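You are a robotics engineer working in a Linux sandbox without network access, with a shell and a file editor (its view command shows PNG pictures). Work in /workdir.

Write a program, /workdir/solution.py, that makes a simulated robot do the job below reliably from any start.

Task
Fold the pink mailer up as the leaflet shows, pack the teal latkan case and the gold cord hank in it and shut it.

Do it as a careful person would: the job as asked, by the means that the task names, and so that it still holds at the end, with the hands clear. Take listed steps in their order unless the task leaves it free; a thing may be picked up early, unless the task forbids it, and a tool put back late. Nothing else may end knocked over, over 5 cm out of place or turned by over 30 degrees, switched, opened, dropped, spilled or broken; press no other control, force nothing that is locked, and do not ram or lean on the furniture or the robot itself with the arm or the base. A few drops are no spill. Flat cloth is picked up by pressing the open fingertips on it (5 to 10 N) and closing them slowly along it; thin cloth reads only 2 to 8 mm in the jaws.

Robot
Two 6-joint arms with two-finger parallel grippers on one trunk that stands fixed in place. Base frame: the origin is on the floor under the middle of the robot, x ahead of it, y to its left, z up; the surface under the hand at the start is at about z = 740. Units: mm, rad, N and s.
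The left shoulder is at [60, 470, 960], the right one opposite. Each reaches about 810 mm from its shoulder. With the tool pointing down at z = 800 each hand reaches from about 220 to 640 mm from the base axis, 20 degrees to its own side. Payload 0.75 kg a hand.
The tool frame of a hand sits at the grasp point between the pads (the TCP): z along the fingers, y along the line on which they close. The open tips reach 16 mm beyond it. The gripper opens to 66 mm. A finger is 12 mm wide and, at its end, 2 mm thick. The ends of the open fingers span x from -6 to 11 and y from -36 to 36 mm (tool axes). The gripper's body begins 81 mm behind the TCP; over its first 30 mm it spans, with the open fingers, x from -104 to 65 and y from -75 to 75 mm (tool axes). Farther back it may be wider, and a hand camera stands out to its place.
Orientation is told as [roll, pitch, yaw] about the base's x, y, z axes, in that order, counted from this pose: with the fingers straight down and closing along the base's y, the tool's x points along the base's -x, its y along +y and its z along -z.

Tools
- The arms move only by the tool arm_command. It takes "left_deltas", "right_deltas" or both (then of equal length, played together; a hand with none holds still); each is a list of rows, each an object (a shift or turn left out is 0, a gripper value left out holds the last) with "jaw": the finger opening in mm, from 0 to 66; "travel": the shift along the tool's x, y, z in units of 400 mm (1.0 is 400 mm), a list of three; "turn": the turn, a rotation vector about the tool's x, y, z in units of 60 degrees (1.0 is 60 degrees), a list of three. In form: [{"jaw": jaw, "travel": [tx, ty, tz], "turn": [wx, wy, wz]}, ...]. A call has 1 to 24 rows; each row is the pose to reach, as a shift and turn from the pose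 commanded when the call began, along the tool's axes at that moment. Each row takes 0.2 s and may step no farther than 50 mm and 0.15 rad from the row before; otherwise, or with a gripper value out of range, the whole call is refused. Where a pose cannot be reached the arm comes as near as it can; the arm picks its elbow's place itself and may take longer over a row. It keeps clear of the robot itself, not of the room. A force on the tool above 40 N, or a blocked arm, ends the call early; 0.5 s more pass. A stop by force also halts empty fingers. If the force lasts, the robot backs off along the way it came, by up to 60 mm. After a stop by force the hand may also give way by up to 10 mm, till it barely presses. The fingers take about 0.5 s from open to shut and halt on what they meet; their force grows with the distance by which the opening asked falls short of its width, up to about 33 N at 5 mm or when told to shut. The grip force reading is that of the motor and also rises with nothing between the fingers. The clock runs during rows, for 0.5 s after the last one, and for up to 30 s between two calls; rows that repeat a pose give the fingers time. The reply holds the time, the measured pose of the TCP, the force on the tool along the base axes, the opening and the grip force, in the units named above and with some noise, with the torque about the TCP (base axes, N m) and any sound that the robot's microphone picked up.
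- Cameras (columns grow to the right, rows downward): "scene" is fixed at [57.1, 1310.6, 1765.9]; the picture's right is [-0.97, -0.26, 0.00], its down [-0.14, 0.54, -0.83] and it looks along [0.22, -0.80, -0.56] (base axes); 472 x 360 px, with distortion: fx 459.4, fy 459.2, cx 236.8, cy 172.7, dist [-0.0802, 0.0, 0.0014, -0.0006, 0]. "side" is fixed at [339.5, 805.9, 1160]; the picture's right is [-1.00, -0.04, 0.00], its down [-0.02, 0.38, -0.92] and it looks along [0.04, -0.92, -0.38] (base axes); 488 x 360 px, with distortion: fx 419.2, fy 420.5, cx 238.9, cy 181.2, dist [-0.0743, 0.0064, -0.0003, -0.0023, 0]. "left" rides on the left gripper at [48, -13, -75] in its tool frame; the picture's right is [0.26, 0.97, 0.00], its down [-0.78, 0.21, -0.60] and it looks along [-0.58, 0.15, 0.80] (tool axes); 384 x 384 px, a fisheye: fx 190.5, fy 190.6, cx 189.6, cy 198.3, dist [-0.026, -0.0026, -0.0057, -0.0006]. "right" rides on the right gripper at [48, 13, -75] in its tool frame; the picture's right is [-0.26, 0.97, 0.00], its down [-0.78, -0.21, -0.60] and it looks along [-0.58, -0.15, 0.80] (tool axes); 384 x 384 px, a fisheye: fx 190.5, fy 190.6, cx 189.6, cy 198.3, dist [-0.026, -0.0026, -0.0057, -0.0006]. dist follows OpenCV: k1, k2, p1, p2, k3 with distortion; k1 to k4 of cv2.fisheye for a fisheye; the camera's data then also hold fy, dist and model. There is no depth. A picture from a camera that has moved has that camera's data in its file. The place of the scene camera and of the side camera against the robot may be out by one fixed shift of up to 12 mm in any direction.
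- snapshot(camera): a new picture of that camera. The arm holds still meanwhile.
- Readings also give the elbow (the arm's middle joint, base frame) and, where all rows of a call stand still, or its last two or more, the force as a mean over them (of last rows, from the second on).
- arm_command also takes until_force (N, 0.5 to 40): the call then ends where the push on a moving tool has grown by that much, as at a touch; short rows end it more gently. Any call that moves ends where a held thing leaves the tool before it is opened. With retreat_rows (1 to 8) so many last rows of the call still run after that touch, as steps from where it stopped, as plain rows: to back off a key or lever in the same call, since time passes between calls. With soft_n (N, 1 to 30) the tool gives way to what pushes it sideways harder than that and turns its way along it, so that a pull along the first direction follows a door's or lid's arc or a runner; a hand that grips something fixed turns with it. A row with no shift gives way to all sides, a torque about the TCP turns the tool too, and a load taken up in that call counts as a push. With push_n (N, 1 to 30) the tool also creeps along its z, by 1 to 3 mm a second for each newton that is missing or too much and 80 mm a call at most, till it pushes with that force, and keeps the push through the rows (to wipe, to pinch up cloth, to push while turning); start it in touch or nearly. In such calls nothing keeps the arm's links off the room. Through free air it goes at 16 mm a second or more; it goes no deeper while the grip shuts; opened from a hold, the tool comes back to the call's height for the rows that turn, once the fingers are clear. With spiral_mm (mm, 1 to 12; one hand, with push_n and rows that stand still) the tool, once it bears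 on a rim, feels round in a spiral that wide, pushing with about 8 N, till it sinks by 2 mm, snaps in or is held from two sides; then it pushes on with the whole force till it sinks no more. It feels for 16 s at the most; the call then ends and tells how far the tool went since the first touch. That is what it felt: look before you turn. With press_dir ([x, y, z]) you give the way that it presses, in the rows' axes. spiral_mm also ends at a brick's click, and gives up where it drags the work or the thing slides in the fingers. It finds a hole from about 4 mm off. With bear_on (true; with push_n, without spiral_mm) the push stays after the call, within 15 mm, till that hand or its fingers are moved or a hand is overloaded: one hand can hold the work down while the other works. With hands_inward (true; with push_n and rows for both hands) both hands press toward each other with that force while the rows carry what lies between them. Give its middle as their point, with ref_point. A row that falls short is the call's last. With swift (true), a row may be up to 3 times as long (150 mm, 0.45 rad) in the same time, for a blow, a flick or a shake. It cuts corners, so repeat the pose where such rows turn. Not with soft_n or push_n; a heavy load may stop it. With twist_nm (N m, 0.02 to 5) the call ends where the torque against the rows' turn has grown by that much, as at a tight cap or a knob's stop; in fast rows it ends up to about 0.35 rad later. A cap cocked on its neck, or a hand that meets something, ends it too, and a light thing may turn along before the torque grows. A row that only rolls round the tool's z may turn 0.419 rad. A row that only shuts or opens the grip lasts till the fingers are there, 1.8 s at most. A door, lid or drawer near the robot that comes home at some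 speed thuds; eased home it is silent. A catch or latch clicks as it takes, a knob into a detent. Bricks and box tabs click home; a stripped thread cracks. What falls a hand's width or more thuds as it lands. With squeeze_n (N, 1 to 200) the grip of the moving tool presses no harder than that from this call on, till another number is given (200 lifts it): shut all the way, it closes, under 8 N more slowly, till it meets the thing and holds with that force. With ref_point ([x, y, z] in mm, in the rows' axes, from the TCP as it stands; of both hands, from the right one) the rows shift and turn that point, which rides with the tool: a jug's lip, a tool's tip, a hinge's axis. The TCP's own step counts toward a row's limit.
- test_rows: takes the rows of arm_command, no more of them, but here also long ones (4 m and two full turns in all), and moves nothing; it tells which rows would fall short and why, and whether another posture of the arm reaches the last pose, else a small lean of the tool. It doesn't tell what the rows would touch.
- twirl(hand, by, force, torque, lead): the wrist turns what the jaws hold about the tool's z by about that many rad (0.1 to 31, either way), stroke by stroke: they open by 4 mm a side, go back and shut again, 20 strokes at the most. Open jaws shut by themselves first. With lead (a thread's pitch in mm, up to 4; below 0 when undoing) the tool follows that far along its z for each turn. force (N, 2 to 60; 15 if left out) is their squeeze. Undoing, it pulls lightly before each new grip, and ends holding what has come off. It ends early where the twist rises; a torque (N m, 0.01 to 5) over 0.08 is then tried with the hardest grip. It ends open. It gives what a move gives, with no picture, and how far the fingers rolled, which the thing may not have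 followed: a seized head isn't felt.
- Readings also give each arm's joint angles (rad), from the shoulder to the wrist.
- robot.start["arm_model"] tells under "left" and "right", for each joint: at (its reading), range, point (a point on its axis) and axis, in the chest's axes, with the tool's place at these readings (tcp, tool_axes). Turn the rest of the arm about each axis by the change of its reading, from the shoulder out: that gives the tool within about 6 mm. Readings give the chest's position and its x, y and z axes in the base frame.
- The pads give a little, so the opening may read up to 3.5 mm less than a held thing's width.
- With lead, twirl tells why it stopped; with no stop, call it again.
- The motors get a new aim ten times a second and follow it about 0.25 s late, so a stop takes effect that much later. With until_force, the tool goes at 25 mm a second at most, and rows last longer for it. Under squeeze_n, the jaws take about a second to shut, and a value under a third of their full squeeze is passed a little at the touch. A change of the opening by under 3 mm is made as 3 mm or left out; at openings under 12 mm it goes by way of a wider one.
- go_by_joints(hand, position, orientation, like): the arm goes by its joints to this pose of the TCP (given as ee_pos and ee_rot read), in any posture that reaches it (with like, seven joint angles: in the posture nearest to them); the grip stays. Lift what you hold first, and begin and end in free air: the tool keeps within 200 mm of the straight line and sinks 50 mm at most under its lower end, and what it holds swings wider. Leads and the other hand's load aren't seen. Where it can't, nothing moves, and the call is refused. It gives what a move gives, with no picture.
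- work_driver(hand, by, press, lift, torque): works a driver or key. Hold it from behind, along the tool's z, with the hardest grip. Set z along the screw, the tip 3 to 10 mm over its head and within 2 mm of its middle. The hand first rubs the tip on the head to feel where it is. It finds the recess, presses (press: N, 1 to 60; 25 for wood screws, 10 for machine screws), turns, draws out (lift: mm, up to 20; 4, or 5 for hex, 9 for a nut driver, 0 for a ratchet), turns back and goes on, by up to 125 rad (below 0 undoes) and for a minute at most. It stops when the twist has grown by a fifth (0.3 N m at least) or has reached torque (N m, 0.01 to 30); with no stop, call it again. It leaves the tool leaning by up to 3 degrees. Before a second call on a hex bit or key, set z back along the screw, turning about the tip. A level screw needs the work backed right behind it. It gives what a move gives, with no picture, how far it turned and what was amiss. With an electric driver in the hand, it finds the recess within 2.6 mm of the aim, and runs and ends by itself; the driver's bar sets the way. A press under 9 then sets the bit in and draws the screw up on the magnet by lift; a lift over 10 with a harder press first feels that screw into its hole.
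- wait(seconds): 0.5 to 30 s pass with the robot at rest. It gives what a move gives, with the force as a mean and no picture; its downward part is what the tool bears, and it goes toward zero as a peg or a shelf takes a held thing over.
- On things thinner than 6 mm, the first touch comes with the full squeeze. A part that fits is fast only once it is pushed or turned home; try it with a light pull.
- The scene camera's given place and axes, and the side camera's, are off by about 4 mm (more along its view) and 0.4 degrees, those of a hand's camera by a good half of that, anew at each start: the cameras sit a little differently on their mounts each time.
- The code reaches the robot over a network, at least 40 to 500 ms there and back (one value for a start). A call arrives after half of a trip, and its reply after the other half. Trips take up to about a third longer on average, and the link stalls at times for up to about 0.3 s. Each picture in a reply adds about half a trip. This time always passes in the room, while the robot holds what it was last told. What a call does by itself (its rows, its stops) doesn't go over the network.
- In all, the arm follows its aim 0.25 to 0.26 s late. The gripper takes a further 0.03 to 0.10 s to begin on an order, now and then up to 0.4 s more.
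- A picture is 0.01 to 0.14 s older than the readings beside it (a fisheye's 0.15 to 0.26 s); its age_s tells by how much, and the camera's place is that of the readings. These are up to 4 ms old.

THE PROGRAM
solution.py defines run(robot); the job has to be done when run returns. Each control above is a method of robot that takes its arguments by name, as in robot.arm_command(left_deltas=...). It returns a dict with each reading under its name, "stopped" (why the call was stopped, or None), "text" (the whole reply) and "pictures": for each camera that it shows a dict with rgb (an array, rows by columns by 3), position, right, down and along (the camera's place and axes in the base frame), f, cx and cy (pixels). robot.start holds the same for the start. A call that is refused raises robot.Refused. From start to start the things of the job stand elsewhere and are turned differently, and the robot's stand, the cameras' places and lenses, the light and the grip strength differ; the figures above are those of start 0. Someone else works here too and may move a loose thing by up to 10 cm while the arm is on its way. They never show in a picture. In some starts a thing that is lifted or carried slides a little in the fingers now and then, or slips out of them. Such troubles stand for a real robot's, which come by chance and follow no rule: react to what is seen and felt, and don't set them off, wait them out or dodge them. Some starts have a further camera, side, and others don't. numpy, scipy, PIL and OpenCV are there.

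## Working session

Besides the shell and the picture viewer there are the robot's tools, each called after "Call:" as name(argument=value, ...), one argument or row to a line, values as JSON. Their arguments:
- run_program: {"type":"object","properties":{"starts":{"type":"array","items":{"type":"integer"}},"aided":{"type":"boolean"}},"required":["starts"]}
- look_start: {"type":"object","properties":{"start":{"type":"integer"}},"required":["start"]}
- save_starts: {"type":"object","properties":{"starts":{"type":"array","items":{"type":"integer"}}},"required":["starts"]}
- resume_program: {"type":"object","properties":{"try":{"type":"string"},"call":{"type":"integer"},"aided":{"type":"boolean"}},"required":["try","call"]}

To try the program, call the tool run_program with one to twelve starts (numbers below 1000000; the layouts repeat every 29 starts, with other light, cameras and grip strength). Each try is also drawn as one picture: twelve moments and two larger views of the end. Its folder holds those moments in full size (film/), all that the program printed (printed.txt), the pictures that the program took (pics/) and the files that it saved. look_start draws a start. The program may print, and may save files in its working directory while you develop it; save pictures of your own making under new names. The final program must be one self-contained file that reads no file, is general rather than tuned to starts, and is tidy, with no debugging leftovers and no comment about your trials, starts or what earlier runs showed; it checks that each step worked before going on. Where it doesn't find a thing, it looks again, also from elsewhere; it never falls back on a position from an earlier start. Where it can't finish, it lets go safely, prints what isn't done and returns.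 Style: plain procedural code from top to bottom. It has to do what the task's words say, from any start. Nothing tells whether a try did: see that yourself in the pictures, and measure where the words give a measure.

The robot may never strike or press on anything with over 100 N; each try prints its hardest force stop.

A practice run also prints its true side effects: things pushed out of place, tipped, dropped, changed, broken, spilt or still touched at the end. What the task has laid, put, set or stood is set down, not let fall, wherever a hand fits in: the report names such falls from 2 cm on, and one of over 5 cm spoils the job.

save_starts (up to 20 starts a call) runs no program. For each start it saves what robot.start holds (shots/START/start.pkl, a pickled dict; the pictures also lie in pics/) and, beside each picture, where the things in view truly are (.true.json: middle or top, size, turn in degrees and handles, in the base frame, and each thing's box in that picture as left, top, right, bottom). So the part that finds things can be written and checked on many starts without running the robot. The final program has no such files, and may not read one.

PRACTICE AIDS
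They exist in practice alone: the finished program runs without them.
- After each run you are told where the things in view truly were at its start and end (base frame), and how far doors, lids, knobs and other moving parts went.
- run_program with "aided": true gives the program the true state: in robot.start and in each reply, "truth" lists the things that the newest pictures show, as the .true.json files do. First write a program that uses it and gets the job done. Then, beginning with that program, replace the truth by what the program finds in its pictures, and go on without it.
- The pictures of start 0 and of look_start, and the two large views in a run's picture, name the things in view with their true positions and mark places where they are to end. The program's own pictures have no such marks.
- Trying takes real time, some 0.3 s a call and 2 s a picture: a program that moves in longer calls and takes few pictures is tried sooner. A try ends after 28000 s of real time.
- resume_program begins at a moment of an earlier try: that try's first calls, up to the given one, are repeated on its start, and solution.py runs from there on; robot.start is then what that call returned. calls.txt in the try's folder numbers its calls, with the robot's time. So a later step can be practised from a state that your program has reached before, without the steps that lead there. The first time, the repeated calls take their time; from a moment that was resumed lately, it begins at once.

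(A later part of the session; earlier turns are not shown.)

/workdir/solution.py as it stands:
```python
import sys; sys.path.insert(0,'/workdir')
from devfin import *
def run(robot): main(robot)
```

Call:
run_program(
  starts=[124,2007,2011,2019,2002,2014,2015,2016,2018,2020],
  aided=true,
)

```text
start 124: the program ran to its end; ended at 1199 s after 537 calls; force stops 0; side effects: none; picture: runs/105_start124/film.png
truly, at the start (base frame, mm): pink mailer middle [328.0, 90.0, 741.0], turned -57.0 degrees; teal latkan case middle [362.0, 410.0, 749.0], turned -111.0 degrees; pink mailer inside top [331.0, 92.0, 743.0], turned -57.0 degrees; gold cord hank middle [302.0, -224.0, 748.0], turned -73.0 degrees; pink mailer left lid wing middle [418.0, 273.0, 741.0], turned to 0.0 degrees (shut 90.0, open 0.0); pink mailer lid middle [474.0, 185.0, 741.0], turned to -0.0 degrees (shut 90.0, open 0.0); pink mailer tuck flap middle [544.0, 230.0, 741.0], turned to -0.0 degrees (shut 90.0, open 0.0); pink mailer left back ear middle [338.0, 234.0, 741.0], turned to 0.0 degrees (shut 90.0, open 0.0); pink mailer right front ear middle [317.0, -53.0, 741.0], turned to -0.0 degrees (shut 90.0, open 0.0); pink mailer back wall middle [402.0, 138.0, 741.0], turned to -0.0 degrees (shut 90.0, open 0.0); pink mailer front wall middle [254.0, 43.0, 741.0], turned to 0.0 degrees (shut 90.0, open 0.0); pink mailer right outer wall middle [395.0, -15.0, 741.0], turned to -0.0 degrees (shut 90.0, open 0.0); pink mailer right wall top middle [414.0, -44.0, 741.0], turned to 0.0 degrees (shut 90.0, open 0.0); pink mailer right inner wall middle [433.0, -73.0, 741.0], turned to 0.0 degrees (shut 90.0, open 0.0); pink mailer left outer wall middle [260.0,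 195.0, 741.0], turned to -0.0 degrees (shut 90.0, open 0.0); pink mailer right lid wing middle [532.0, 96.0, 741.0], turned to 0.0 degrees (shut 90.0, open 0.0)
truly, at the end (base frame, mm): pink mailer middle [361.0, 9.0, 741.0], turned -88.0 degrees; teal latkan case middle [386.0, 11.0, 752.0], turned -179.0 degrees; pink mailer inside top [365.0, 9.0, 743.0], turned -88.0 degrees; pink mailer left wall top middle [358.0, 99.0, 805.0], turned to 90.2 degrees (shut 90.0, open 0.0); pink mailer right wall top middle [363.0, -81.0, 804.0], turned to 94.7 degrees (shut 90.0, open 0.0); pink mailer left outer wall middle [358.0, 102.0, 773.0], turned to 89.6 degrees (shut 90.0, open 0.0); pink mailer left lid wing middle [359.0, 90.0, 779.0], turned to 91.8 degrees (shut 90.0, open 0.0); pink mailer right outer wall middle [363.0, -85.0, 773.0], turned to 89.6 degrees (shut 90.0, open 0.0); pink mailer left inner wall middle [358.0, 96.0, 773.0], turned to 89.9 degrees (shut 90.0, open 0.0); pink mailer right front ear middle [331.0, -82.0, 772.0], turned to 89.5 degrees (shut 90.0, open 0.0); pink mailer right lid wing middle [364.0, -72.0, 779.0], turned to 92.1 degrees (shut 90.0, open 0.0); pink mailer right inner wall middle [363.0, -77.0, 773.0], turned to 84.6 degrees (shut 90.0, open 0.0); pink mailer left back ear middle [389.0, 100.0, 771.0], turned to 89.5 degrees (shut 90.0, open 0.0); pink mailer right back ear middle [394.0, -80.0, 771.0], turned to 89.5 degrees (shut 90.0, open 0.0); pink mailer lid middle [361.0, 9.0, 802.0], turned to 91.2 degrees (shut 90.0, open 0.0); pink mailer front wall middle [304.0, 7.0, 773.0], turned to 89.2 degrees (shut 90.0, open 0.0)
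truly, parts that move: pink mailer left lid wing turns from 90 (shut) to 0 (open) degrees: 0 at the start, -1.1 to 155.7 on the way, 91.8 at the end; pink mailer lid turns from 90 (shut) to 0 (open) degrees: -0 at the start, -4.7 to 91.2 on the way, 91.2 at the end; pink mailer tuck flap turns from 90 (shut) to 0 (open) degrees: -0 at the start, -1.4 to 121 on the way, 88.4 at the end; pink mailer left back ear turns from 90 (shut) to 0 (open) degrees: 0 at the start, 0 to 172 on the way, 89.5 at the end; pink mailer right front ear turns from 90 (shut) to 0 (open) degrees: -0 at the start, -18.3 to 149 on the way, 89.5 at the end; pink mailer back wall turns from 90 (shut) to 0 (open) degrees: -0 at the start, -0 to 91.2 on the way, 91.2 at the end; pink mailer front wall turns from 90 (shut) to 0 (open) degrees: 0 at the start, 0 to 143 on the way, 89.2 at the end; pink mailer right outer wall turns from 90 (shut) to 0 (open) degrees: -0 at the start, -0.1 to 90.4 on the way, 89.6 at the end
The mailer is folded, packed and shut.
 537

start 2007: the program ran to its end; ended at 1154 s after 541 calls; force stops 0; side effects: none; picture: runs/105_start2007/film.png
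truly, at the start (base frame, mm): pink mailer middle [325.0, -1.0, 741.0], turned -60.0 degrees; teal latkan case middle [412.0, 377.0, 749.0], turned 67.0 degrees; pink mailer inside top [329.0, 1.0, 743.0], turned -60.0 degrees; gold cord hank middle [389.0, -270.0, 748.0], turned -93.0 degrees; pink mailer left lid wing middle [423.0, 179.0, 741.0], turned to 0.0 degrees (shut 90.0, open 0.0); pink mailer left back ear middle [342.0, 142.0, 741.0], turned to 0.0 degrees (shut 90.0, open 0.0); pink mailer left wall top middle [244.0, 137.0, 741.0], turned to 0.0 degrees (shut 90.0, open 0.0); pink mailer left outer wall middle [262.0, 107.0, 741.0], turned to -0.0 degrees (shut 90.0, open 0.0); pink mailer left inner wall middle [227.0, 167.0, 741.0], turned to 0.0 degrees (shut 90.0, open 0.0); pink mailer lid middle [476.0, 88.0, 741.0], turned to -0.0 degrees (shut 90.0, open 0.0); pink mailer back wall middle [401.0, 44.0, 741.0], turned to -0.0 degrees (shut 90.0, open 0.0); pink mailer tuck flap middle [547.0, 130.0, 741.0], turned to -0.0 degrees (shut 90.0, open 0.0); pink mailer right front ear middle [309.0, -144.0, 741.0], turned to -0.0 degrees (shut 90.0, open 0.0); pink mailer front wall middle [250.0, -45.0, 741.0], turned to 0.0 degrees (shut 90.0, open 0.0); pink mailer right outer wall middle [389.0, -108.0, 741.0], turned to -0.0 degrees (shut 90.0, open 0.0); pink mailer left front ear middle [193.0, 54.0, 741.0], turned to -0.0 degrees (shut 90.0, open 0.0)
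truly, at the end (base frame, mm): pink mailer middle [366.0, -3.0, 741.0], turned -89.0 degrees; teal latkan case middle [388.0, -2.0, 752.0], turned 1.0 degrees; pink mailer inside top [370.0, -3.0, 743.0], turned -89.0 degrees; gold cord hank middle [384.0, -3.0, 769.0], turned 0.0 degrees; pink mailer right wall top middle [368.0, -93.0, 804.0], turned to 91.9 degrees (shut 90.0, open 0.0); pink mailer left wall top middle [364.0, 87.0, 804.0], turned to 93.4 degrees (shut 90.0, open 0.0); pink mailer right outer wall middle [368.0, -96.0, 773.0], turned to 89.6 degrees (shut 90.0, open 0.0); pink mailer right front ear middle [336.0, -94.0, 772.0], turned to 89.5 degrees (shut 90.0, open 0.0); pink mailer left outer wall middle [364.0, 91.0, 773.0], turned to 89.6 degrees (shut 90.0, open 0.0); pink mailer right lid wing middle [369.0, -83.0, 779.0], turned to 93.8 degrees (shut 90.0, open 0.0); pink mailer left lid wing middle [365.0, 79.0, 779.0], turned to 90.5 degrees (shut 90.0, open 0.0); pink mailer right inner wall middle [368.0, -89.0, 773.0], turned to 87.5 degrees (shut 90.0, open 0.0); pink mailer left front ear middle [332.0, 86.0, 772.0], turned to 89.5 degrees (shut 90.0, open 0.0); pink mailer left inner wall middle [364.0, 84.0, 773.0], turned to 86.9 degrees (shut 90.0, open 0.0); pink mailer right back ear middle [399.0, -92.0, 771.0], turned to 89.5 degrees (shut 90.0, open 0.0); pink mailer left back ear middle [395.0, 88.0, 771.0], turned to 89.6 degrees (shut 90.0, open 0.0)
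truly, parts that move: pink mailer left lid wing turns from 90 (shut) to 0 (open) degrees: 0 at the start, -1.4 to 155.7 on the way, 90.5 at the end; pink mailer left back ear turns from 90 (shut) to 0 (open) degrees: 0 at the start, 0 to 172 on the way, 89.6 at the end; pink mailer left wall top turns from 90 (shut) to 0 (open) degrees: 0 at the start, -0.4 to 126.7 on the way, 93.4 at the end; pink mailer left outer wall turns from 90 (shut) to 0 (open) degrees: -0 at the start, -0 to 90.4 on the way, 89.6 at the end; pink mailer left inner wall turns from 90 (shut) to 0 (open) degrees: 0 at the start, -9.8 to 109.8 on the way, 86.9 at the end; pink mailer lid turns from 90 (shut) to 0 (open) degrees: -0 at the start, -5 to 91.2 on the way, 91.2 at the end; pink mailer back wall turns from 90 (shut) to 0 (open) degrees: -0 at the start, -0 to 91.2 on the way, 91.2 at the end; pink mailer tuck flap turns from 90 (shut) to 0 (open) degrees: -0 at the start, -0.8 to 123.3 on the way, 88.4 at the end
The mailer is folded, packed and shut.
 541

start 2011: the program ran to its end; ended at 1101 s after 538 calls; force stops 0; side effects: none; picture: runs/105_start2011/film.png
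truly, at the start (base frame, mm): pink mailer middle [270.0, -23.0, 741.0], turned -92.0 degrees; teal latkan case middle [337.0, 325.0, 749.0], turned 169.0 degrees; pink mailer inside top [274.0, -23.0, 743.0], turned -92.0 degrees; gold cord hank middle [378.0, -316.0, 748.0], turned 30.0 degrees; pink mailer left back ear middle [361.0, 89.0, 741.0], turned to 0.0 degrees (shut 90.0, open 0.0); pink mailer left inner wall middle [277.0, 171.0, 741.0], turned to 0.0 degrees (shut 90.0, open 0.0); pink mailer left wall top middle [276.0, 137.0, 741.0], turned to 0.0 degrees (shut 90.0, open 0.0); pink mailer right back ear middle [352.0, -141.0, 741.0], turned to 0.0 degrees (shut 90.0, open 0.0); pink mailer left lid wing middle [449.0, 76.0, 741.0], turned to 0.0 degrees (shut 90.0, open 0.0); pink mailer left outer wall middle [275.0, 102.0, 741.0], turned to -0.0 degrees (shut 90.0, open 0.0); pink mailer right lid wing middle [440.0, -135.0, 741.0], turned to 0.0 degrees (shut 90.0, open 0.0); pink mailer right wall top middle [263.0, -182.0, 741.0], turned to 0.0 degrees (shut 90.0, open 0.0); pink mailer right outer wall middle [265.0, -148.0, 741.0], turned to -0.0 degrees (shut 90.0, open 0.0); pink mailer right inner wall middle [262.0, -217.0, 741.0], turned to 0.0 degrees (shut 90.0, open 0.0); pink mailer back wall middle [358.0, -26.0, 741.0], turned to -0.0 degrees (shut 90.0, open 0.0); pink mailer lid middle [444.0, -30.0, 741.0], turned to -0.0 degrees (shut 90.0, open 0.0)
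truly, at the end (base frame, mm): pink mailer middle [377.0, -1.0, 741.0], turned -89.0 degrees; teal latkan case middle [402.0, 0.0, 752.0], turned -179.0 degrees; pink mailer inside top [381.0, -1.0, 743.0], turned -89.0 degrees; gold cord hank middle [395.0, -5.0, 769.0], turned -180.0 degrees; pink mailer right wall top middle [378.0, -91.0, 805.0], turned to 87.0 degrees (shut 90.0, open 0.0); pink mailer left wall top middle [376.0, 89.0, 805.0], turned to 90.1 degrees (shut 90.0, open 0.0); pink mailer right outer wall middle [378.0, -95.0, 773.0], turned to 89.6 degrees (shut 90.0, open 0.0); pink mailer left outer wall middle [376.0, 92.0, 773.0], turned to 89.6 degrees (shut 90.0, open 0.0); pink mailer left lid wing middle [377.0, 81.0, 779.0], turned to 90.6 degrees (shut 90.0, open 0.0); pink mailer right lid wing middle [379.0, -82.0, 779.0], turned to 92.0 degrees (shut 90.0, open 0.0); pink mailer right front ear middle [346.0, -92.0, 772.0], turned to 89.5 degrees (shut 90.0, open 0.0); pink mailer left front ear middle [344.0, 88.0, 772.0], turned to 89.5 degrees (shut 90.0, open 0.0); pink mailer right inner wall middle [378.0, -88.0, 774.0], turned to 92.3 degrees (shut 90.0, open 0.0); pink mailer left inner wall middle [376.0, 86.0, 774.0], turned to 90.1 degrees (shut 90.0, open 0.0); pink mailer left back ear middle [407.0, 89.0, 771.0], turned to 89.5 degrees (shut 90.0, open 0.0); pink mailer right back ear middle [409.0, -91.0, 771.0], turned to 89.5 degrees (shut 90.0, open 0.0)
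truly, parts that move: pink mailer left back ear turns from 90 (shut) to 0 (open) degrees: 0 at the start, 0 to 172 on the way, 89.5 at the end; pink mailer left inner wall turns from 90 (shut) to 0 (open) degrees: 0 at the start, -8.7 to 109.4 on the way, 90.1 at the end; pink mailer left wall top turns from 90 (shut) to 0 (open) degrees: 0 at the start, -0.6 to 126.6 on the way, 90.1 at the end; pink mailer right back ear turns from 90 (shut) to 0 (open) degrees: 0 at the start, 0 to 172 on the way, 89.5 at the end; pink mailer left lid wing turns from 90 (shut) to 0 (open) degrees: 0 at the start, -1.4 to 156.5 on the way, 90.6 at the end; pink mailer left outer wall turns from 90 (shut) to 0 (open) degrees: -0 at the start, -0 to 90.5 on the way, 89.6 at the end; pink mailer right lid wing turns from 90 (shut) to 0 (open) degrees: 0 at the start, 0 to 154.1 on the way, 92 at the end; pink mailer right wall top turns from 90 (shut) to 0 (open) degrees: 0 at the start, -0.2 to 128.3 on the way, 87 at the end
The mailer is folded, packed and shut.
 538

start 2019: the program ran to its end; ended at 1112 s after 528 calls; force stops 0; side effects: none; picture: runs/105_start2019/film.png
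truly, at the start (base frame, mm): pink mailer middle [314.0, 49.0, 741.0], turned -91.0 degrees; teal latkan case middle [396.0, 345.0, 749.0], turned 25.0 degrees; pink mailer inside top [318.0, 49.0, 743.0], turned -91.0 degrees; gold cord hank middle [410.0, -287.0, 748.0], turned -156.0 degrees; pink mailer right outer wall middle [311.0, -76.0, 741.0], turned to -0.0 degrees (shut 90.0, open 0.0); pink mailer right front ear middle [225.0, -64.0, 741.0], turned to -0.0 degrees (shut 90.0, open 0.0); pink mailer right wall top middle [310.0, -111.0, 741.0], turned to 0.0 degrees (shut 90.0, open 0.0); pink mailer right inner wall middle [309.0, -145.0, 741.0], turned to 0.0 degrees (shut 90.0, open 0.0); pink mailer right back ear middle [398.0, -68.0, 741.0], turned to 0.0 degrees (shut 90.0, open 0.0); pink mailer left back ear middle [404.0, 162.0, 741.0], turned to 0.0 degrees (shut 90.0, open 0.0); pink mailer front wall middle [227.0, 51.0, 741.0], turned to 0.0 degrees (shut 90.0, open 0.0); pink mailer left wall top middle [318.0, 209.0, 741.0], turned to 0.0 degrees (shut 90.0, open 0.0); pink mailer left outer wall middle [317.0, 174.0, 741.0], turned to -0.0 degrees (shut 90.0, open 0.0); pink mailer left inner wall middle [319.0, 243.0, 741.0], turned to 0.0 degrees (shut 90.0, open 0.0); pink mailer left lid wing middle [492.0, 150.0, 741.0], turned to 0.0 degrees (shut 90.0, open 0.0); pink mailer back wall middle [402.0, 47.0, 741.0], turned to -0.0 degrees (shut 90.0, open 0.0)
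truly, at the end (base frame, mm): pink mailer middle [365.0, 1.0, 741.0], turned -91.0 degrees; teal latkan case middle [389.0, 4.0, 752.0], turned 0.0 degrees; pink mailer inside top [369.0, 1.0, 743.0], turned -91.0 degrees; gold cord hank middle [384.0, 2.0, 769.0], turned -1.0 degrees; pink mailer left wall top middle [367.0, 91.0, 804.0], turned to 91.4 degrees (shut 90.0, open 0.0); pink mailer right wall top middle [364.0, -90.0, 805.0], turned to 82.9 degrees (shut 90.0, open 0.0); pink mailer left outer wall middle [367.0, 94.0, 773.0], turned to 89.6 degrees (shut 90.0, open 0.0); pink mailer left lid wing middle [368.0, 83.0, 779.0], turned to 88.1 degrees (shut 90.0, open 0.0); pink mailer right outer wall middle [364.0, -93.0, 773.0], turned to 89.6 degrees (shut 90.0, open 0.0); pink mailer left front ear middle [335.0, 91.0, 772.0], turned to 89.5 degrees (shut 90.0, open 0.0); pink mailer right lid wing middle [365.0, -80.0, 779.0], turned to 93.6 degrees (shut 90.0, open 0.0); pink mailer right front ear middle [332.0, -89.0, 772.0], turned to 89.5 degrees (shut 90.0, open 0.0); pink mailer left inner wall middle [367.0, 87.0, 773.0], turned to 88.9 degrees (shut 90.0, open 0.0); pink mailer right inner wall middle [364.0, -86.0, 774.0], turned to 96.4 degrees (shut 90.0, open 0.0); pink mailer left back ear middle [398.0, 90.0, 771.0], turned to 89.6 degrees (shut 90.0, open 0.0); pink mailer right back ear middle [395.0, -90.0, 771.0], turned to 89.6 degrees (shut 90.0, open 0.0)
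truly, parts that move: pink mailer right outer wall turns from 90 (shut) to 0 (open) degrees: -0 at the start, -0.1 to 90.4 on the way, 89.6 at the end; pink mailer right front ear turns from 90 (shut) to 0 (open) degrees: -0 at the start, -13.7 to 147.5 on the way, 89.5 at the end; pink mailer right wall top turns from 90 (shut) to 0 (open) degrees: 0 at the start, -0.8 to 124 on the way, 82.9 at the end; pink mailer right inner wall turns from 90 (shut) to 0 (open) degrees: 0 at the start, -2.2 to 110.2 on the way, 96.4 at the end; pink mailer right back ear turns from 90 (shut) to 0 (open) degrees: 0 at the start, 0 to 172 on the way, 89.6 at the end; pink mailer left back ear turns from 90 (shut) to 0 (open) degrees: 0 at the start, 0 to 172 on the way, 89.6 at the end; pink mailer front wall turns from 90 (shut) to 0 (open) degrees: 0 at the start, 0 to 141.5 on the way, 89.2 at the end; pink mailer left wall top turns from 90 (shut) to 0 (open) degrees: 0 at the start, -1.8 to 133.1 on the way, 91.4 at the end
The mailer is folded, packed and shut.
 528

start 2002: the program ran to its end; ended at 1241 s after 587 calls; force stops 0; side effects: none; picture: runs/105_start2002/film.png
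truly, at the start (base frame, mm): pink mailer middle [261.0, 30.0, 741.0], turned -114.0 degrees; teal latkan case middle [414.0, 368.0, 749.0], turned 99.0 degrees; pink mailer inside top [265.0, 28.0, 743.0], turned -114.0 degrees; gold cord hank middle [330.0, -253.0, 748.0], turned -67.0 degrees; pink mailer left inner wall middle [341.0, 207.0, 741.0], turned to 0.0 degrees (shut 90.0, open 0.0); pink mailer left wall top middle [327.0, 176.0, 741.0], turned to 0.0 degrees (shut 90.0, open 0.0); pink mailer left outer wall middle [313.0, 144.0, 741.0], turned to -0.0 degrees (shut 90.0, open 0.0); pink mailer left back ear middle [387.0, 99.0, 741.0], turned to 0.0 degrees (shut 90.0, open 0.0); pink mailer right back ear middle [293.0, -111.0, 741.0], turned to 0.0 degrees (shut 90.0, open 0.0); pink mailer back wall middle [342.0, -6.0, 741.0], turned to -0.0 degrees (shut 90.0, open 0.0); pink mailer right outer wall middle [210.0, -84.0, 741.0], turned to -0.0 degrees (shut 90.0, open 0.0); pink mailer left front ear middle [229.0, 170.0, 741.0], turned to -0.0 degrees (shut 90.0, open 0.0); pink mailer right wall top middle [196.0, -116.0, 741.0], turned to 0.0 degrees (shut 90.0, open 0.0); pink mailer right lid wing middle [377.0, -138.0, 741.0], turned to 0.0 degrees (shut 90.0, open 0.0); pink mailer lid middle [420.0, -42.0, 741.0], turned to -0.0 degrees (shut 90.0, open 0.0); pink mailer right inner wall middle [182.0, -147.0, 741.0], turned to 0.0 degrees (shut 90.0, open 0.0)
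truly, at the end (base frame, mm): pink mailer middle [380.0, 5.0, 741.0], turned -89.0 degrees; teal latkan case middle [407.0, 12.0, 752.0], turned 2.0 degrees; pink mailer inside top [384.0, 6.0, 743.0], turned -89.0 degrees; gold cord hank middle [400.0, 5.0, 769.0], turned 1.0 degrees; pink mailer left wall top middle [380.0, 96.0, 804.0], turned to 91.2 degrees (shut 90.0, open 0.0); pink mailer right wall top middle [381.0, -85.0, 805.0], turned to 86.8 degrees (shut 90.0, open 0.0); pink mailer left outer wall middle [380.0, 99.0, 773.0], turned to 89.6 degrees (shut 90.0, open 0.0); pink mailer left lid wing middle [381.0, 88.0, 779.0], turned to 89.1 degrees (shut 90.0, open 0.0); pink mailer left front ear middle [348.0, 95.0, 772.0], turned to 89.5 degrees (shut 90.0, open 0.0); pink mailer right outer wall middle [381.0, -88.0, 773.0], turned to 89.6 degrees (shut 90.0, open 0.0); pink mailer left inner wall middle [380.0, 92.0, 773.0], turned to 89.1 degrees (shut 90.0, open 0.0); pink mailer right lid wing middle [382.0, -76.0, 779.0], turned to 90.6 degrees (shut 90.0, open 0.0); pink mailer right inner wall middle [381.0, -81.0, 774.0], turned to 92.5 degrees (shut 90.0, open 0.0); pink mailer left back ear middle [410.0, 96.0, 771.0], turned to 89.6 degrees (shut 90.0, open 0.0); pink mailer right back ear middle [412.0, -84.0, 771.0], turned to 89.5 degrees (shut 90.0, open 0.0); pink mailer lid middle [381.0, 5.0, 802.0], turned to 91.1 degrees (shut 90.0, open 0.0)
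truly, parts that move: pink mailer left inner wall turns from 90 (shut) to 0 (open) degrees: 0 at the start, -10 to 110.2 on the way, 89.1 at the end; pink mailer left wall top turns from 90 (shut) to 0 (open) degrees: 0 at the start, -0.8 to 125.6 on the way, 91.2 at the end; pink mailer left outer wall turns from 90 (shut) to 0 (open) degrees: -0 at the start, -0 to 90.4 on the way, 89.6 at the end; pink mailer left back ear turns from 90 (shut) to 0 (open) degrees: 0 at the start, 0 to 172 on the way, 89.6 at the end; pink mailer right back ear turns from 90 (shut) to 0 (open) degrees: 0 at the start, 0 to 172 on the way, 89.5 at the end; pink mailer back wall turns from 90 (shut) to 0 (open) degrees: -0 at the start, -0 to 91.2 on the way, 91.2 at the end; pink mailer right outer wall turns from 90 (shut) to 0 (open) degrees: -0 at the start, -0 to 90.4 on the way, 89.6 at the end; pink mailer left front ear turns from 90 (shut) to 0 (open) degrees: -0 at the start, -24.7 to 151 on the way, 89.5 at the end
The mailer is folded, packed and shut.
 587

start 2014: the program ran to its end; ended at 1304 s after 539 calls; force stops 0; side effects: none; picture: runs/105_start2014/film.png
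truly, at the start (base frame, mm): pink mailer middle [352.0, -102.0, 741.0], turned -102.0 degrees; teal latkan case middle [366.0, 259.0, 749.0], turned -62.0 degrees; pink mailer inside top [356.0, -102.0, 743.0], turned -102.0 degrees; gold cord hank middle [471.0, -379.0, 748.0], turned -146.0 degrees; pink mailer right wall top middle [319.0, -258.0, 741.0], turned to 0.0 degrees (shut 90.0, open 0.0); pink mailer right inner wall middle [313.0, -292.0, 741.0], turned to 0.0 degrees (shut 90.0, open 0.0); pink mailer right outer wall middle [326.0, -224.0, 741.0], turned to -0.0 degrees (shut 90.0, open 0.0); pink mailer right back ear middle [413.0, -232.0, 741.0], turned to 0.0 degrees (shut 90.0, open 0.0); pink mailer right front ear middle [244.0, -197.0, 741.0], turned to -0.0 degrees (shut 90.0, open 0.0); pink mailer right lid wing middle [502.0, -240.0, 741.0], turned to 0.0 degrees (shut 90.0, open 0.0); pink mailer back wall middle [438.0, -119.0, 741.0], turned to -0.0 degrees (shut 90.0, open 0.0); pink mailer left front ear middle [290.0, 28.0, 741.0], turned to -0.0 degrees (shut 90.0, open 0.0); pink mailer left outer wall middle [377.0, 21.0, 741.0], turned to -0.0 degrees (shut 90.0, open 0.0); pink mailer front wall middle [266.0, -84.0, 741.0], turned to 0.0 degrees (shut 90.0, open 0.0); pink mailer left wall top middle [384.0, 55.0, 741.0], turned to 0.0 degrees (shut 90.0, open 0.0); pink mailer lid middle [523.0, -137.0, 741.0], turned to -0.0 degrees (shut 90.0, open 0.0)
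truly, at the end (base frame, mm): pink mailer middle [374.0, 4.0, 741.0], turned -89.0 degrees; teal latkan case middle [399.0, 8.0, 752.0], turned -179.0 degrees; pink mailer inside top [378.0, 5.0, 743.0], turned -89.0 degrees; gold cord hank middle [391.0, 0.0, 769.0], turned 0.0 degrees; pink mailer right wall top middle [376.0, -86.0, 805.0], turned to 89.8 degrees (shut 90.0, open 0.0); pink mailer left wall top middle [372.0, 95.0, 805.0], turned to 88.3 degrees (shut 90.0, open 0.0); pink mailer right outer wall middle [376.0, -89.0, 773.0], turned to 89.6 degrees (shut 90.0, open 0.0); pink mailer left outer wall middle [372.0, 98.0, 773.0], turned to 89.6 degrees (shut 90.0, open 0.0); pink mailer left lid wing middle [374.0, 87.0, 779.0], turned to 88.1 degrees (shut 90.0, open 0.0); pink mailer right lid wing middle [377.0, -76.0, 779.0], turned to 92.8 degrees (shut 90.0, open 0.0); pink mailer left front ear middle [341.0, 94.0, 772.0], turned to 89.5 degrees (shut 90.0, open 0.0); pink mailer right inner wall middle [376.0, -82.0, 774.0], turned to 89.6 degrees (shut 90.0, open 0.0); pink mailer left inner wall middle [373.0, 91.0, 774.0], turned to 92.0 degrees (shut 90.0, open 0.0); pink mailer right back ear middle [407.0, -85.0, 771.0], turned to 89.5 degrees (shut 90.0, open 0.0); pink mailer left back ear middle [403.0, 95.0, 771.0], turned to 89.7 degrees (shut 90.0, open 0.0); pink mailer lid middle [375.0, 4.0, 802.0], turned to 91.2 degrees (shut 90.0, open 0.0)
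truly, parts that move: pink mailer right wall top turns from 90 (shut) to 0 (open) degrees: 0 at the start, -0.1 to 126.7 on the way, 89.8 at the end; pink mailer right inner wall turns from 90 (shut) to 0 (open) degrees: 0 at the start, -9.2 to 108.1 on the way, 89.6 at the end; pink mailer right outer wall turns from 90 (shut) to 0 (open) degrees: -0 at the start, -0 to 90.3 on the way, 89.6 at the end; pink mailer right back ear turns from 90 (shut) to 0 (open) degrees: 0 at the start, 0 to 172 on the way, 89.5 at the end; pink mailer right front ear turns from 90 (shut) to 0 (open) degrees: -0 at the start, -14.7 to 148 on the way, 89.5 at the end; pink mailer right lid wing turns from 90 (shut) to 0 (open) degrees: 0 at the start, -0.1 to 155.3 on the way, 92.8 at the end; pink mailer back wall turns from 90 (shut) to 0 (open) degrees: -0 at the start, -0 to 91.1 on the way, 91.1 at the end; pink mailer left front ear turns from 90 (shut) to 0 (open) degrees: -0 at the start, -14.7 to 149 on the way, 89.5 at the end
The mailer is folded, packed and shut.
 539

start 2015: the program ran to its end; ended at 1085 s after 514 calls; force stops 0; side effects: none; picture: runs/105_start2015/film.png
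truly, at the start (base frame, mm): pink mailer middle [302.0, -70.0, 741.0], turned -96.0 degrees; teal latkan case middle [307.0, 358.0, 749.0], turned 13.0 degrees; pink mailer inside top [306.0, -70.0, 743.0], turned -96.0 degrees; gold cord hank middle [397.0, -319.0, 748.0], turned -29.0 degrees; pink mailer left inner wall middle [323.0, 124.0, 741.0], turned to 0.0 degrees (shut 90.0, open 0.0); pink mailer left wall top middle [319.0, 89.0, 741.0], turned to 0.0 degrees (shut 90.0, open 0.0); pink mailer left outer wall middle [316.0, 55.0, 741.0], turned to -0.0 degrees (shut 90.0, open 0.0); pink mailer left back ear middle [401.0, 36.0, 741.0], turned to 0.0 degrees (shut 90.0, open 0.0); pink mailer left front ear middle [228.0, 54.0, 741.0], turned to -0.0 degrees (shut 90.0, open 0.0); pink mailer left lid wing middle [487.0, 16.0, 741.0], turned to 0.0 degrees (shut 90.0, open 0.0); pink mailer back wall middle [390.0, -79.0, 741.0], turned to -0.0 degrees (shut 90.0, open 0.0); pink mailer front wall middle [215.0, -60.0, 741.0], turned to 0.0 degrees (shut 90.0, open 0.0); pink mailer right outer wall middle [289.0, -194.0, 741.0], turned to -0.0 degrees (shut 90.0, open 0.0); pink mailer right front ear middle [204.0, -175.0, 741.0], turned to -0.0 degrees (shut 90.0, open 0.0); pink mailer right wall top middle [285.0, -228.0, 741.0], turned to 0.0 degrees (shut 90.0, open 0.0); pink mailer right back ear middle [376.0, -193.0, 741.0], turned to 0.0 degrees (shut 90.0, open 0.0)
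truly, at the end (base frame, mm): pink mailer middle [369.0, 0.0, 741.0], turned -89.0 degrees; teal latkan case middle [393.0, 2.0, 752.0], turned 1.0 degrees; pink mailer inside top [373.0, 0.0, 743.0], turned -89.0 degrees; pink mailer left wall top middle [367.0, 90.0, 805.0], turned to 86.5 degrees (shut 90.0, open 0.0); pink mailer right wall top middle [371.0, -91.0, 805.0], turned to 87.3 degrees (shut 90.0, open 0.0); pink mailer left outer wall middle [367.0, 93.0, 773.0], turned to 89.6 degrees (shut 90.0, open 0.0); pink mailer left lid wing middle [368.0, 82.0, 779.0], turned to 89.8 degrees (shut 90.0, open 0.0); pink mailer right outer wall middle [371.0, -94.0, 773.0], turned to 89.6 degrees (shut 90.0, open 0.0); pink mailer left front ear middle [335.0, 89.0, 772.0], turned to 89.5 degrees (shut 90.0, open 0.0); pink mailer right front ear middle [339.0, -91.0, 772.0], turned to 89.5 degrees (shut 90.0, open 0.0); pink mailer right lid wing middle [372.0, -81.0, 779.0], turned to 93.0 degrees (shut 90.0, open 0.0); pink mailer left inner wall middle [367.0, 86.0, 774.0], turned to 93.5 degrees (shut 90.0, open 0.0); pink mailer right inner wall middle [371.0, -87.0, 774.0], turned to 92.1 degrees (shut 90.0, open 0.0); pink mailer left back ear middle [398.0, 90.0, 771.0], turned to 89.5 degrees (shut 90.0, open 0.0); pink mailer right back ear middle [402.0, -90.0, 771.0], turned to 89.5 degrees (shut 90.0, open 0.0); pink mailer lid middle [369.0, 0.0, 802.0], turned to 91.2 degrees (shut 90.0, open 0.0)
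truly, parts that move: pink mailer left inner wall turns from 90 (shut) to 0 (open) degrees: 0 at the start, 0 to 111.3 on the way, 93.5 at the end; pink mailer left wall top turns from 90 (shut) to 0 (open) degrees: 0 at the start, -0.5 to 117.8 on the way, 86.5 at the end; pink mailer left outer wall turns from 90 (shut) to 0 (open) degrees: -0 at the start, -0 to 90.5 on the way, 89.6 at the end; pink mailer left back ear turns from 90 (shut) to 0 (open) degrees: 0 at the start, 0 to 172 on the way, 89.5 at the end; pink mailer left front ear turns from 90 (shut) to 0 (open) degrees: -0 at the start, -7.9 to 148.2 on the way, 89.5 at the end; pink mailer left lid wing turns from 90 (shut) to 0 (open) degrees: 0 at the start, -1.5 to 152.3 on the way, 89.8 at the end; pink mailer back wall turns from 90 (shut) to 0 (open) degrees: -0 at the start, -0 to 91.2 on the way, 91.2 at the end; pink mailer front wall turns from 90 (shut) to 0 (open) degrees: 0 at the start, 0 to 138.7 on the way, 89.2 at the end
The mailer is folded, packed and shut.
 514

start 2016: the program ran to its end; ended at 1127 s after 522 calls; force stops 1, the hardest at 40 N; side effects: none; picture: runs/105_start2016/film.png
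truly, at the start (base frame, mm): pink mailer middle [320.0, 80.0, 741.0], turned -56.0 degrees; teal latkan case middle [457.0, 372.0, 749.0], turned 115.0 degrees; pink mailer inside top [324.0, 82.0, 743.0], turned -56.0 degrees; gold cord hank middle [367.0, -217.0, 748.0], turned -139.0 degrees; pink mailer right front ear middle [314.0, -64.0, 741.0], turned to -0.0 degrees (shut 90.0, open 0.0); pink mailer right outer wall middle [391.0, -24.0, 741.0], turned to -0.0 degrees (shut 90.0, open 0.0); pink mailer right wall top middle [411.0, -52.0, 741.0], turned to 0.0 degrees (shut 90.0, open 0.0); pink mailer right inner wall middle [430.0, -81.0, 741.0], turned to 0.0 degrees (shut 90.0, open 0.0); pink mailer front wall middle [248.0, 30.0, 741.0], turned to 0.0 degrees (shut 90.0, open 0.0); pink mailer right back ear middle [457.0, 34.0, 741.0], turned to 0.0 degrees (shut 90.0, open 0.0); pink mailer back wall middle [393.0, 129.0, 741.0], turned to -0.0 degrees (shut 90.0, open 0.0); pink mailer right lid wing middle [524.0, 91.0, 741.0], turned to 0.0 degrees (shut 90.0, open 0.0); pink mailer left back ear middle [327.0, 223.0, 741.0], turned to 0.0 degrees (shut 90.0, open 0.0); pink mailer left lid wing middle [405.0, 265.0, 741.0], turned to 0.0 degrees (shut 90.0, open 0.0); pink mailer left front ear middle [184.0, 125.0, 741.0], turned to -0.0 degrees (shut 90.0, open 0.0); pink mailer left wall top middle [230.0, 211.0, 741.0], turned to -0.0 degrees (shut 90.0, open 0.0)
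truly, at the end (base frame, mm): pink mailer middle [362.0, 8.0, 741.0], turned -94.0 degrees; teal latkan case middle [384.0, 7.0, 752.0], turned -3.0 degrees; pink mailer inside top [366.0, 8.0, 743.0], turned -94.0 degrees; gold cord hank middle [377.0, 3.0, 769.0], turned -2.0 degrees; pink mailer right wall top middle [355.0, -82.0, 805.0], turned to 87.3 degrees (shut 90.0, open 0.0); pink mailer left wall top middle [368.0, 98.0, 805.0], turned to 89.8 degrees (shut 90.0, open 0.0); pink mailer right outer wall middle [355.0, -86.0, 773.0], turned to 89.6 degrees (shut 90.0, open 0.0); pink mailer left outer wall middle [368.0, 101.0, 773.0], turned to 89.6 degrees (shut 90.0, open 0.0); pink mailer left lid wing middle [368.0, 89.0, 779.0], turned to 90.7 degrees (shut 90.0, open 0.0); pink mailer right lid wing middle [357.0, -73.0, 779.0], turned to 92.6 degrees (shut 90.0, open 0.0); pink mailer right front ear middle [324.0, -80.0, 772.0], turned to 89.5 degrees (shut 90.0, open 0.0); pink mailer left front ear middle [336.0, 100.0, 772.0], turned to 89.5 degrees (shut 90.0, open 0.0); pink mailer right inner wall middle [356.0, -78.0, 774.0], turned to 92.1 degrees (shut 90.0, open 0.0); pink mailer left inner wall middle [368.0, 94.0, 774.0], turned to 90.3 degrees (shut 90.0, open 0.0); pink mailer right back ear middle [386.0, -84.0, 771.0], turned to 89.5 degrees (shut 90.0, open 0.0); pink mailer left back ear middle [399.0, 96.0, 771.0], turned to 89.5 degrees (shut 90.0, open 0.0)
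truly, parts that move: pink mailer right front ear turns from 90 (shut) to 0 (open) degrees: -0 at the start, -27.9 to 150.5 on the way, 89.5 at the end; pink mailer right outer wall turns from 90 (shut) to 0 (open) degrees: -0 at the start, -0 to 90.4 on the way, 89.6 at the end; pink mailer right wall top turns from 90 (shut) to 0 (open) degrees: 0 at the start, -1.4 to 118.6 on the way, 87.3 at the end; pink mailer right inner wall turns from 90 (shut) to 0 (open) degrees: 0 at the start, 0 to 108.5 on the way, 92.1 at the end; pink mailer front wall turns from 90 (shut) to 0 (open) degrees: 0 at the start, 0 to 146.5 on the way, 89.2 at the end; pink mailer right back ear turns from 90 (shut) to 0 (open) degrees: 0 at the start, 0 to 172 on the way, 89.5 at the end; pink mailer back wall turns from 90 (shut) to 0 (open) degrees: -0 at the start, -0 to 91.2 on the way, 91.2 at the end; pink mailer right lid wing turns from 90 (shut) to 0 (open) degrees: 0 at the start, -0.1 to 155.1 on the way, 92.6 at the end
So far the hands are not gauged: stopped in row 9 (left hand): the force on the tool passed its limit at 40 N.
 The mailer is folded, packed and shut.
 522

start 2018: the program ran to its end; ended at 1029 s after 503 calls; force stops 0; side effects: none; picture: runs/105_start2018/film.png
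truly, at the start (base frame, mm): pink mailer middle [335.0, -53.0, 741.0], turned -71.0 degrees; teal latkan case middle [448.0, 294.0, 749.0], turned 180.0 degrees; pink mailer inside top [339.0, -52.0, 743.0], turned -71.0 degrees; gold cord hank middle [319.0, -356.0, 748.0], turned 108.0 degrees; pink mailer left back ear middle [381.0, 83.0, 741.0], turned to 0.0 degrees (shut 90.0, open 0.0); pink mailer left lid wing middle [467.0, 102.0, 741.0], turned to 0.0 degrees (shut 90.0, open 0.0); pink mailer left wall top middle [284.0, 98.0, 741.0], turned to 0.0 degrees (shut 90.0, open 0.0); pink mailer left inner wall middle [273.0, 131.0, 741.0], turned to 0.0 degrees (shut 90.0, open 0.0); pink mailer left outer wall middle [295.0, 65.0, 741.0], turned to -0.0 degrees (shut 90.0, open 0.0); pink mailer back wall middle [419.0, -25.0, 741.0], turned to -0.0 degrees (shut 90.0, open 0.0); pink mailer lid middle [500.0, 2.0, 741.0], turned to -0.0 degrees (shut 90.0, open 0.0); pink mailer left front ear middle [216.0, 28.0, 741.0], turned to -0.0 degrees (shut 90.0, open 0.0); pink mailer right front ear middle [290.0, -190.0, 741.0], turned to -0.0 degrees (shut 90.0, open 0.0); pink mailer right outer wall middle [375.0, -172.0, 741.0], turned to -0.0 degrees (shut 90.0, open 0.0); pink mailer tuck flap middle [579.0, 29.0, 741.0], turned to -0.0 degrees (shut 90.0, open 0.0); pink mailer right wall top middle [386.0, -205.0, 741.0], turned to 0.0 degrees (shut 90.0, open 0.0)
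truly, at the end (base frame, mm): pink mailer middle [359.0, 12.0, 741.0], turned -92.0 degrees; teal latkan case middle [380.0, 12.0, 752.0], turned 179.0 degrees; pink mailer inside top [363.0, 12.0, 743.0], turned -92.0 degrees; gold cord hank middle [381.0, 7.0, 769.0], turned 179.0 degrees; pink mailer left wall top middle [362.0, 102.0, 805.0], turned to 89.6 degrees (shut 90.0, open 0.0); pink mailer right wall top middle [356.0, -78.0, 804.0], turned to 92.0 degrees (shut 90.0, open 0.0); pink mailer left outer wall middle [362.0, 105.0, 773.0], turned to 89.6 degrees (shut 90.0, open 0.0); pink mailer left lid wing middle [363.0, 94.0, 779.0], turned to 88.3 degrees (shut 90.0, open 0.0); pink mailer right outer wall middle [356.0, -82.0, 773.0], turned to 89.6 degrees (shut 90.0, open 0.0); pink mailer right front ear middle [324.0, -77.0, 772.0], turned to 89.5 degrees (shut 90.0, open 0.0); pink mailer left front ear middle [330.0, 103.0, 772.0], turned to 89.5 degrees (shut 90.0, open 0.0); pink mailer right lid wing middle [357.0, -69.0, 779.0], turned to 93.7 degrees (shut 90.0, open 0.0); pink mailer left inner wall middle [362.0, 98.0, 774.0], turned to 90.4 degrees (shut 90.0, open 0.0); pink mailer right inner wall middle [356.0, -75.0, 773.0], turned to 87.4 degrees (shut 90.0, open 0.0); pink mailer left back ear middle [393.0, 101.0, 771.0], turned to 89.5 degrees (shut 90.0, open 0.0); pink mailer right back ear middle [387.0, -79.0, 771.0], turned to 89.5 degrees (shut 90.0, open 0.0)
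truly, parts that move: pink mailer left back ear turns from 90 (shut) to 0 (open) degrees: 0 at the start, 0 to 172 on the way, 89.5 at the end; pink mailer left lid wing turns from 90 (shut) to 0 (open) degrees: 0 at the start, -1 to 152.6 on the way, 88.3 at the end; pink mailer left wall top turns from 90 (shut) to 0 (open) degrees: 0 at the start, -0.8 to 126.6 on the way, 89.6 at the end; pink mailer left inner wall turns from 90 (shut) to 0 (open) degrees: 0 at the start, -9.1 to 110.4 on the way, 90.4 at the end; pink mailer left outer wall turns from 90 (shut) to 0 (open) degrees: -0 at the start, -0 to 90.4 on the way, 89.6 at the end; pink mailer back wall turns from 90 (shut) to 0 (open) degrees: -0 at the start, -0 to 91.2 on the way, 91.2 at the end; pink mailer lid turns from 90 (shut) to 0 (open) degrees: -0 at the start, -5.2 to 91.2 on the way, 91.2 at the end; pink mailer left front ear turns from 90 (shut) to 0 (open) degrees: -0 at the start, -27.9 to 147.4 on the way, 89.5 at the end
The mailer is folded, packed and shut.
 503

start 2020: the program ran to its end; ended at 1201 s after 582 calls; force stops 1, the hardest at 40 N; side effects: none; picture: runs/105_start2020/film.png
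truly, at the start (base frame, mm): pink mailer middle [371.0, 12.0, 741.0], turned -60.0 degrees; teal latkan case middle [480.0, 314.0, 749.0], turned 97.0 degrees; pink mailer inside top [374.0, 14.0, 743.0], turned -60.0 degrees; gold cord hank middle [398.0, -280.0, 748.0], turned -14.0 degrees; pink mailer left back ear middle [389.0, 155.0, 741.0], turned to 0.0 degrees (shut 90.0, open 0.0); pink mailer right front ear middle [353.0, -131.0, 741.0], turned to -0.0 degrees (shut 90.0, open 0.0); pink mailer left wall top middle [291.0, 151.0, 741.0], turned to -0.0 degrees (shut 90.0, open 0.0); pink mailer left outer wall middle [309.0, 120.0, 741.0], turned to -0.0 degrees (shut 90.0, open 0.0); pink mailer left inner wall middle [274.0, 180.0, 741.0], turned to 0.0 degrees (shut 90.0, open 0.0); pink mailer left lid wing middle [470.0, 190.0, 741.0], turned to 0.0 degrees (shut 90.0, open 0.0); pink mailer right outer wall middle [433.0, -96.0, 741.0], turned to -0.0 degrees (shut 90.0, open 0.0); pink mailer front wall middle [295.0, -32.0, 741.0], turned to 0.0 degrees (shut 90.0, open 0.0); pink mailer right wall top middle [450.0, -127.0, 741.0], turned to 0.0 degrees (shut 90.0, open 0.0); pink mailer right inner wall middle [467.0, -156.0, 741.0], turned to 0.0 degrees (shut 90.0, open 0.0); pink mailer back wall middle [447.0, 56.0, 741.0], turned to -0.0 degrees (shut 90.0, open 0.0); pink mailer lid middle [522.0, 99.0, 741.0], turned to -0.0 degrees (shut 90.0, open 0.0)
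truly, at the end (base frame, mm): pink mailer middle [365.0, -8.0, 742.0], turned -95.0 degrees; teal latkan case middle [388.0, -4.0, 752.0], turned -4.0 degrees; pink mailer inside top [369.0, -8.0, 743.0], turned -95.0 degrees; gold cord hank middle [382.0, -12.0, 769.0], turned -5.0 degrees; pink mailer right wall top middle [358.0, -97.0, 804.0], turned to 94.8 degrees (shut 90.0, open 0.0); pink mailer left wall top middle [372.0, 82.0, 805.0], turned to 88.8 degrees (shut 90.0, open 0.0); pink mailer right outer wall middle [357.0, -101.0, 773.0], turned to 89.6 degrees (shut 90.0, open 0.0); pink mailer left outer wall middle [372.0, 86.0, 773.0], turned to 89.6 degrees (shut 90.0, open 0.0); pink mailer right lid wing middle [359.0, -89.0, 779.0], turned to 92.0 degrees (shut 90.0, open 0.0); pink mailer left lid wing middle [372.0, 74.0, 779.0], turned to 89.1 degrees (shut 90.0, open 0.0); pink mailer right front ear middle [326.0, -95.0, 772.0], turned to 89.5 degrees (shut 90.0, open 0.0); pink mailer left front ear middle [340.0, 85.0, 772.0], turned to 89.5 degrees (shut 90.0, open 0.0); pink mailer right inner wall middle [358.0, -94.0, 773.0], turned to 84.5 degrees (shut 90.0, open 0.0); pink mailer left inner wall middle [372.0, 79.0, 774.0], turned to 90.5 degrees (shut 90.0, open 0.0); pink mailer left back ear middle [403.0, 80.0, 771.0], turned to 89.5 degrees (shut 90.0, open 0.0); pink mailer right back ear middle [388.0, -100.0, 771.0], turned to 89.5 degrees (shut 90.0, open 0.0)
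truly, parts that move: pink mailer left back ear turns from 90 (shut) to 0 (open) degrees: 0 at the start, 0 to 172 on the way, 89.5 at the end; pink mailer right front ear turns from 90 (shut) to 0 (open) degrees: -0 at the start, -17.9 to 148.6 on the way, 89.5 at the end; pink mailer left wall top turns from 90 (shut) to 0 (open) degrees: -0 at the start, -1.5 to 123.6 on the way, 88.8 at the end; pink mailer left outer wall turns from 90 (shut) to 0 (open) degrees: -0 at the start, -0 to 90.4 on the way, 89.6 at the end; pink mailer left inner wall turns from 90 (shut) to 0 (open) degrees: 0 at the start, -4.1 to 109.3 on the way, 90.5 at the end; pink mailer left lid wing turns from 90 (shut) to 0 (open) degrees: 0 at the start, 0 to 154.8 on the way, 89.1 at the end; pink mailer right outer wall turns from 90 (shut) to 0 (open) degrees: -0 at the start, -0 to 90.3 on the way, 89.6 at the end; pink mailer front wall turns from 90 (shut) to 0 (open) degrees: 0 at the start, 0 to 142.9 on the way, 89.2 at the end
So far the front wall is not up: stopped in row 6 (right hand): the force on the tool passed its limit at 40 N.
 So far the teal latkan case is not packed: stopped in row 4 (left hand): the held thing left the tool; the commanded pose is now the measured one.
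 The mailer is folded, packed and shut.
 582
```

```bash
cd /workdir && cp fin/final.py solution.py; grep -B4 "^So far" runs/105_start2016/log.txt | cut -c1-230; echo; grep -B4 -A0 "^So far" runs/105_start2020/log.txt | cut -c1-230; grep -A22 "^So far the teal" runs/105_start2020/log.txt | grep "spy\|offset\|in mailer" | cut -c1-100; for d in runs/105_*; do echo ${d#runs/105_} $(grep -o "^#[0-9]* [a-z_<]*" $d/log.txt | cut -d' ' -f2 | grep -o "^drag\|^lift_front_wall\|^fold_front_wall\|^fold_back_ear\|^fold_front_ear\|^lift_edge\|^click_home\|^crease_wall_tops\|^crease_back_wall\|^fold_wing\|^crease_flap\|^press_lid\|^nudge\|^spy\|^pinch_wall" | sort | uniq -c | awk '{printf "%s=%s ",substr($2,1,1) substr($2,index($2,"_")+1,7) substr($2,length($2)),$1}') $(grep "in mailer" $d/log.txt | tail -1 | cut -c12-); done
```

```text
#42 see<look<make_room 
  track fit 1.00 [318.1  78.2  35. ] 
#45 drag<place<gauge l[-1 82  3] e[-1  1  1] F[ 1  2 23] j0.0 r[  -1 -111    3] e[ 0 -1  1] F[-1 -1 23] j0.0 
#46 drag<place<gauge l[-4 37  3] e[-16  32   1] F[ 0 -2  4] j0.2 r[ -32 -138    8] e[63 63  6] F[-3 -4  2] j0.0 stopped in row 9 (left hand): the force on the tool passed its limit at 40 N (th
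So far the hands are not gauged: stopped in row 9 (left hand): the force on the tool passed its limit at 40 N.

#175 pin<fold_front_wall<raise_ends r[ 14 -38   3] e[-3 -1  0] F[ 4  0 25] j0.0 
#176 fold_front_wall<raise_ends l[-86  41   7] e[-6 -1  0] F[-8  4  2] j65.9 fron=8 
#177 fold_front_wall<raise_ends l[-86  41   5] e[-8 -1 -1] F[-11   8   5] j65.9 
#178 fold_front_wall<raise_ends l[-80  40  18] e[-44   1 -28] F[ 1 -2  0] j65.5 fron=14 stopped in row 6 (right hand): the force on the tool passed its limit at 40 N (t
So far the front wall is not up: stopped in row 6 (right hand): the force on the tool passed its limit at 40 N.
--
#412 offset_in_hand<close_on<grab 
  offset -4.5
#414 pack<pack_things r[ -19 -199  174] e[ 1  1 -1] F[4 2 0] j65.9 
#415 pack<pack_things l[ 76 319  36] e[-1 -1 -4] F[ 2 -1  0] j19.9 stopped in row 4 (left hand): the held thing left the tool; the commanded pose i
So far the teal latkan case is not packed: stopped in row 4 (left hand): the held thing left the tool; the commanded pose is now the measured one.
  in mailer None
  in mailer None
#426 spy<find_thing<grab l[ 98 323 170] e[1 0 0] F[-5  2 -1] j65.9 
#427 spy<find_thing<grab 
  spy [  0.1 480.4 306.5  96.5]
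#429 spy<grab<pack l[ 98 326 109] e[ 0  2 -1] F[-1  0  0] j65.9 
#430 spy<grab<pack 
  spy [  0.2 481.1 306.8  96.5]
#433 spy<close_on<grab l[ 78 321  28] e[-1  1 -2] F[1 0 2] j65.9 
#434 spy<close_on<grab 
  spy [  0.4 481.4 308.4  96.1]
start124 chomee=4 cback_wal=2 cflapp=6 cwall_tos=9 ddragg=18 fback_ear=10 ffront_er=12 ffront_wl=6 fwingg=14 ledgee=12 lfront_wl=11 pwalll=18 sspyy=28 [ 0.3 13.7 5.6]
start2002 chomee=4 cback_wal=2 cflapp=6 cwall_tos=9 ddragg=21 fback_ear=10 ffront_er=12 ffront_wl=13 fwingg=14 ledgee=15 lfront_wl=22 pwalll=9 sspyy=34 [ 0.3 17.6 -2.3]
start2007 chomee=4 cback_wal=2 cflapp=6 cwall_tos=9 ddragg=15 fback_ear=10 ffront_er=12 ffront_wl=12 fwingg=14 ledgee=12 lfront_wl=11 pwalll=18 sspyy=28 [ 0.3 17.1 0.7]
start2011 chomee=4 cback_wal=2 cflapp=6 cwall_tos=9 ddragg=15 fback_ear=10 ffront_er=12 ffront_wl=6 fwingg=14 ledgee=12 lfront_wl=11 pwalll=9 sspyy=36 [ 0.3 17.1 -5.8]
start2014 chomee=4 cback_wal=2 cflapp=6 cwall_tos=9 ddragg=18 fback_ear=10 ffront_er=12 ffront_wl=6 fwingg=14 ledgee=15 lfront_wl=11 pwalll=17 sspyy=28 [ 0.3 15.1 -3.6]
start2015 chomee=6 cback_wal=2 cflapp=6 cwall_tos=8 ddragg=15 fback_ear=10 ffront_er=12 ffront_wl=6 fwingg=14 ledgee=12 lfront_wl=11 pwalll=9 sspyy=28 [ 0.3 17.5 0.7]
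start2016 chomee=4 cback_wal=2 cflapp=6 cwall_tos=10 ddragg=14 fback_ear=10 ffront_er=12 ffront_wl=6 fwingg=14 ledgee=12 lfront_wl=11 pwalll=16 sspyy=28 [ 0.3 14.3 0.9]
start2018 chomee=4 cback_wal=2 cflapp=6 cwall_tos=9 ddragg=12 fback_ear=10 ffront_er=12 ffront_wl=6 fwingg=14 ledgee=12 lfront_wl=11 pwalll=10 sspyy=28 [ 0.2 21.1 -2.4]
start2019 chomee=4 cback_wal=2 cflapp=6 cwall_tos=12 ddragg=15 fback_ear=10 ffront_er=12 ffront_wl=6 fwingg=14 ledgee=12 lfront_wl=11 pwalll=10 sspyy=34 [ 0.3 17.9 5.1]
start2020 chomee=4 cback_wal=2 cflapp=6 cwall_tos=9 ddragg=18 fback_ear=10 ffront_er=12 ffront_wl=9 fwingg=14 ledgee=15 lfront_wl=11 pwalll=23 sspyy=34 [ 0.3 17. -6.4]
```

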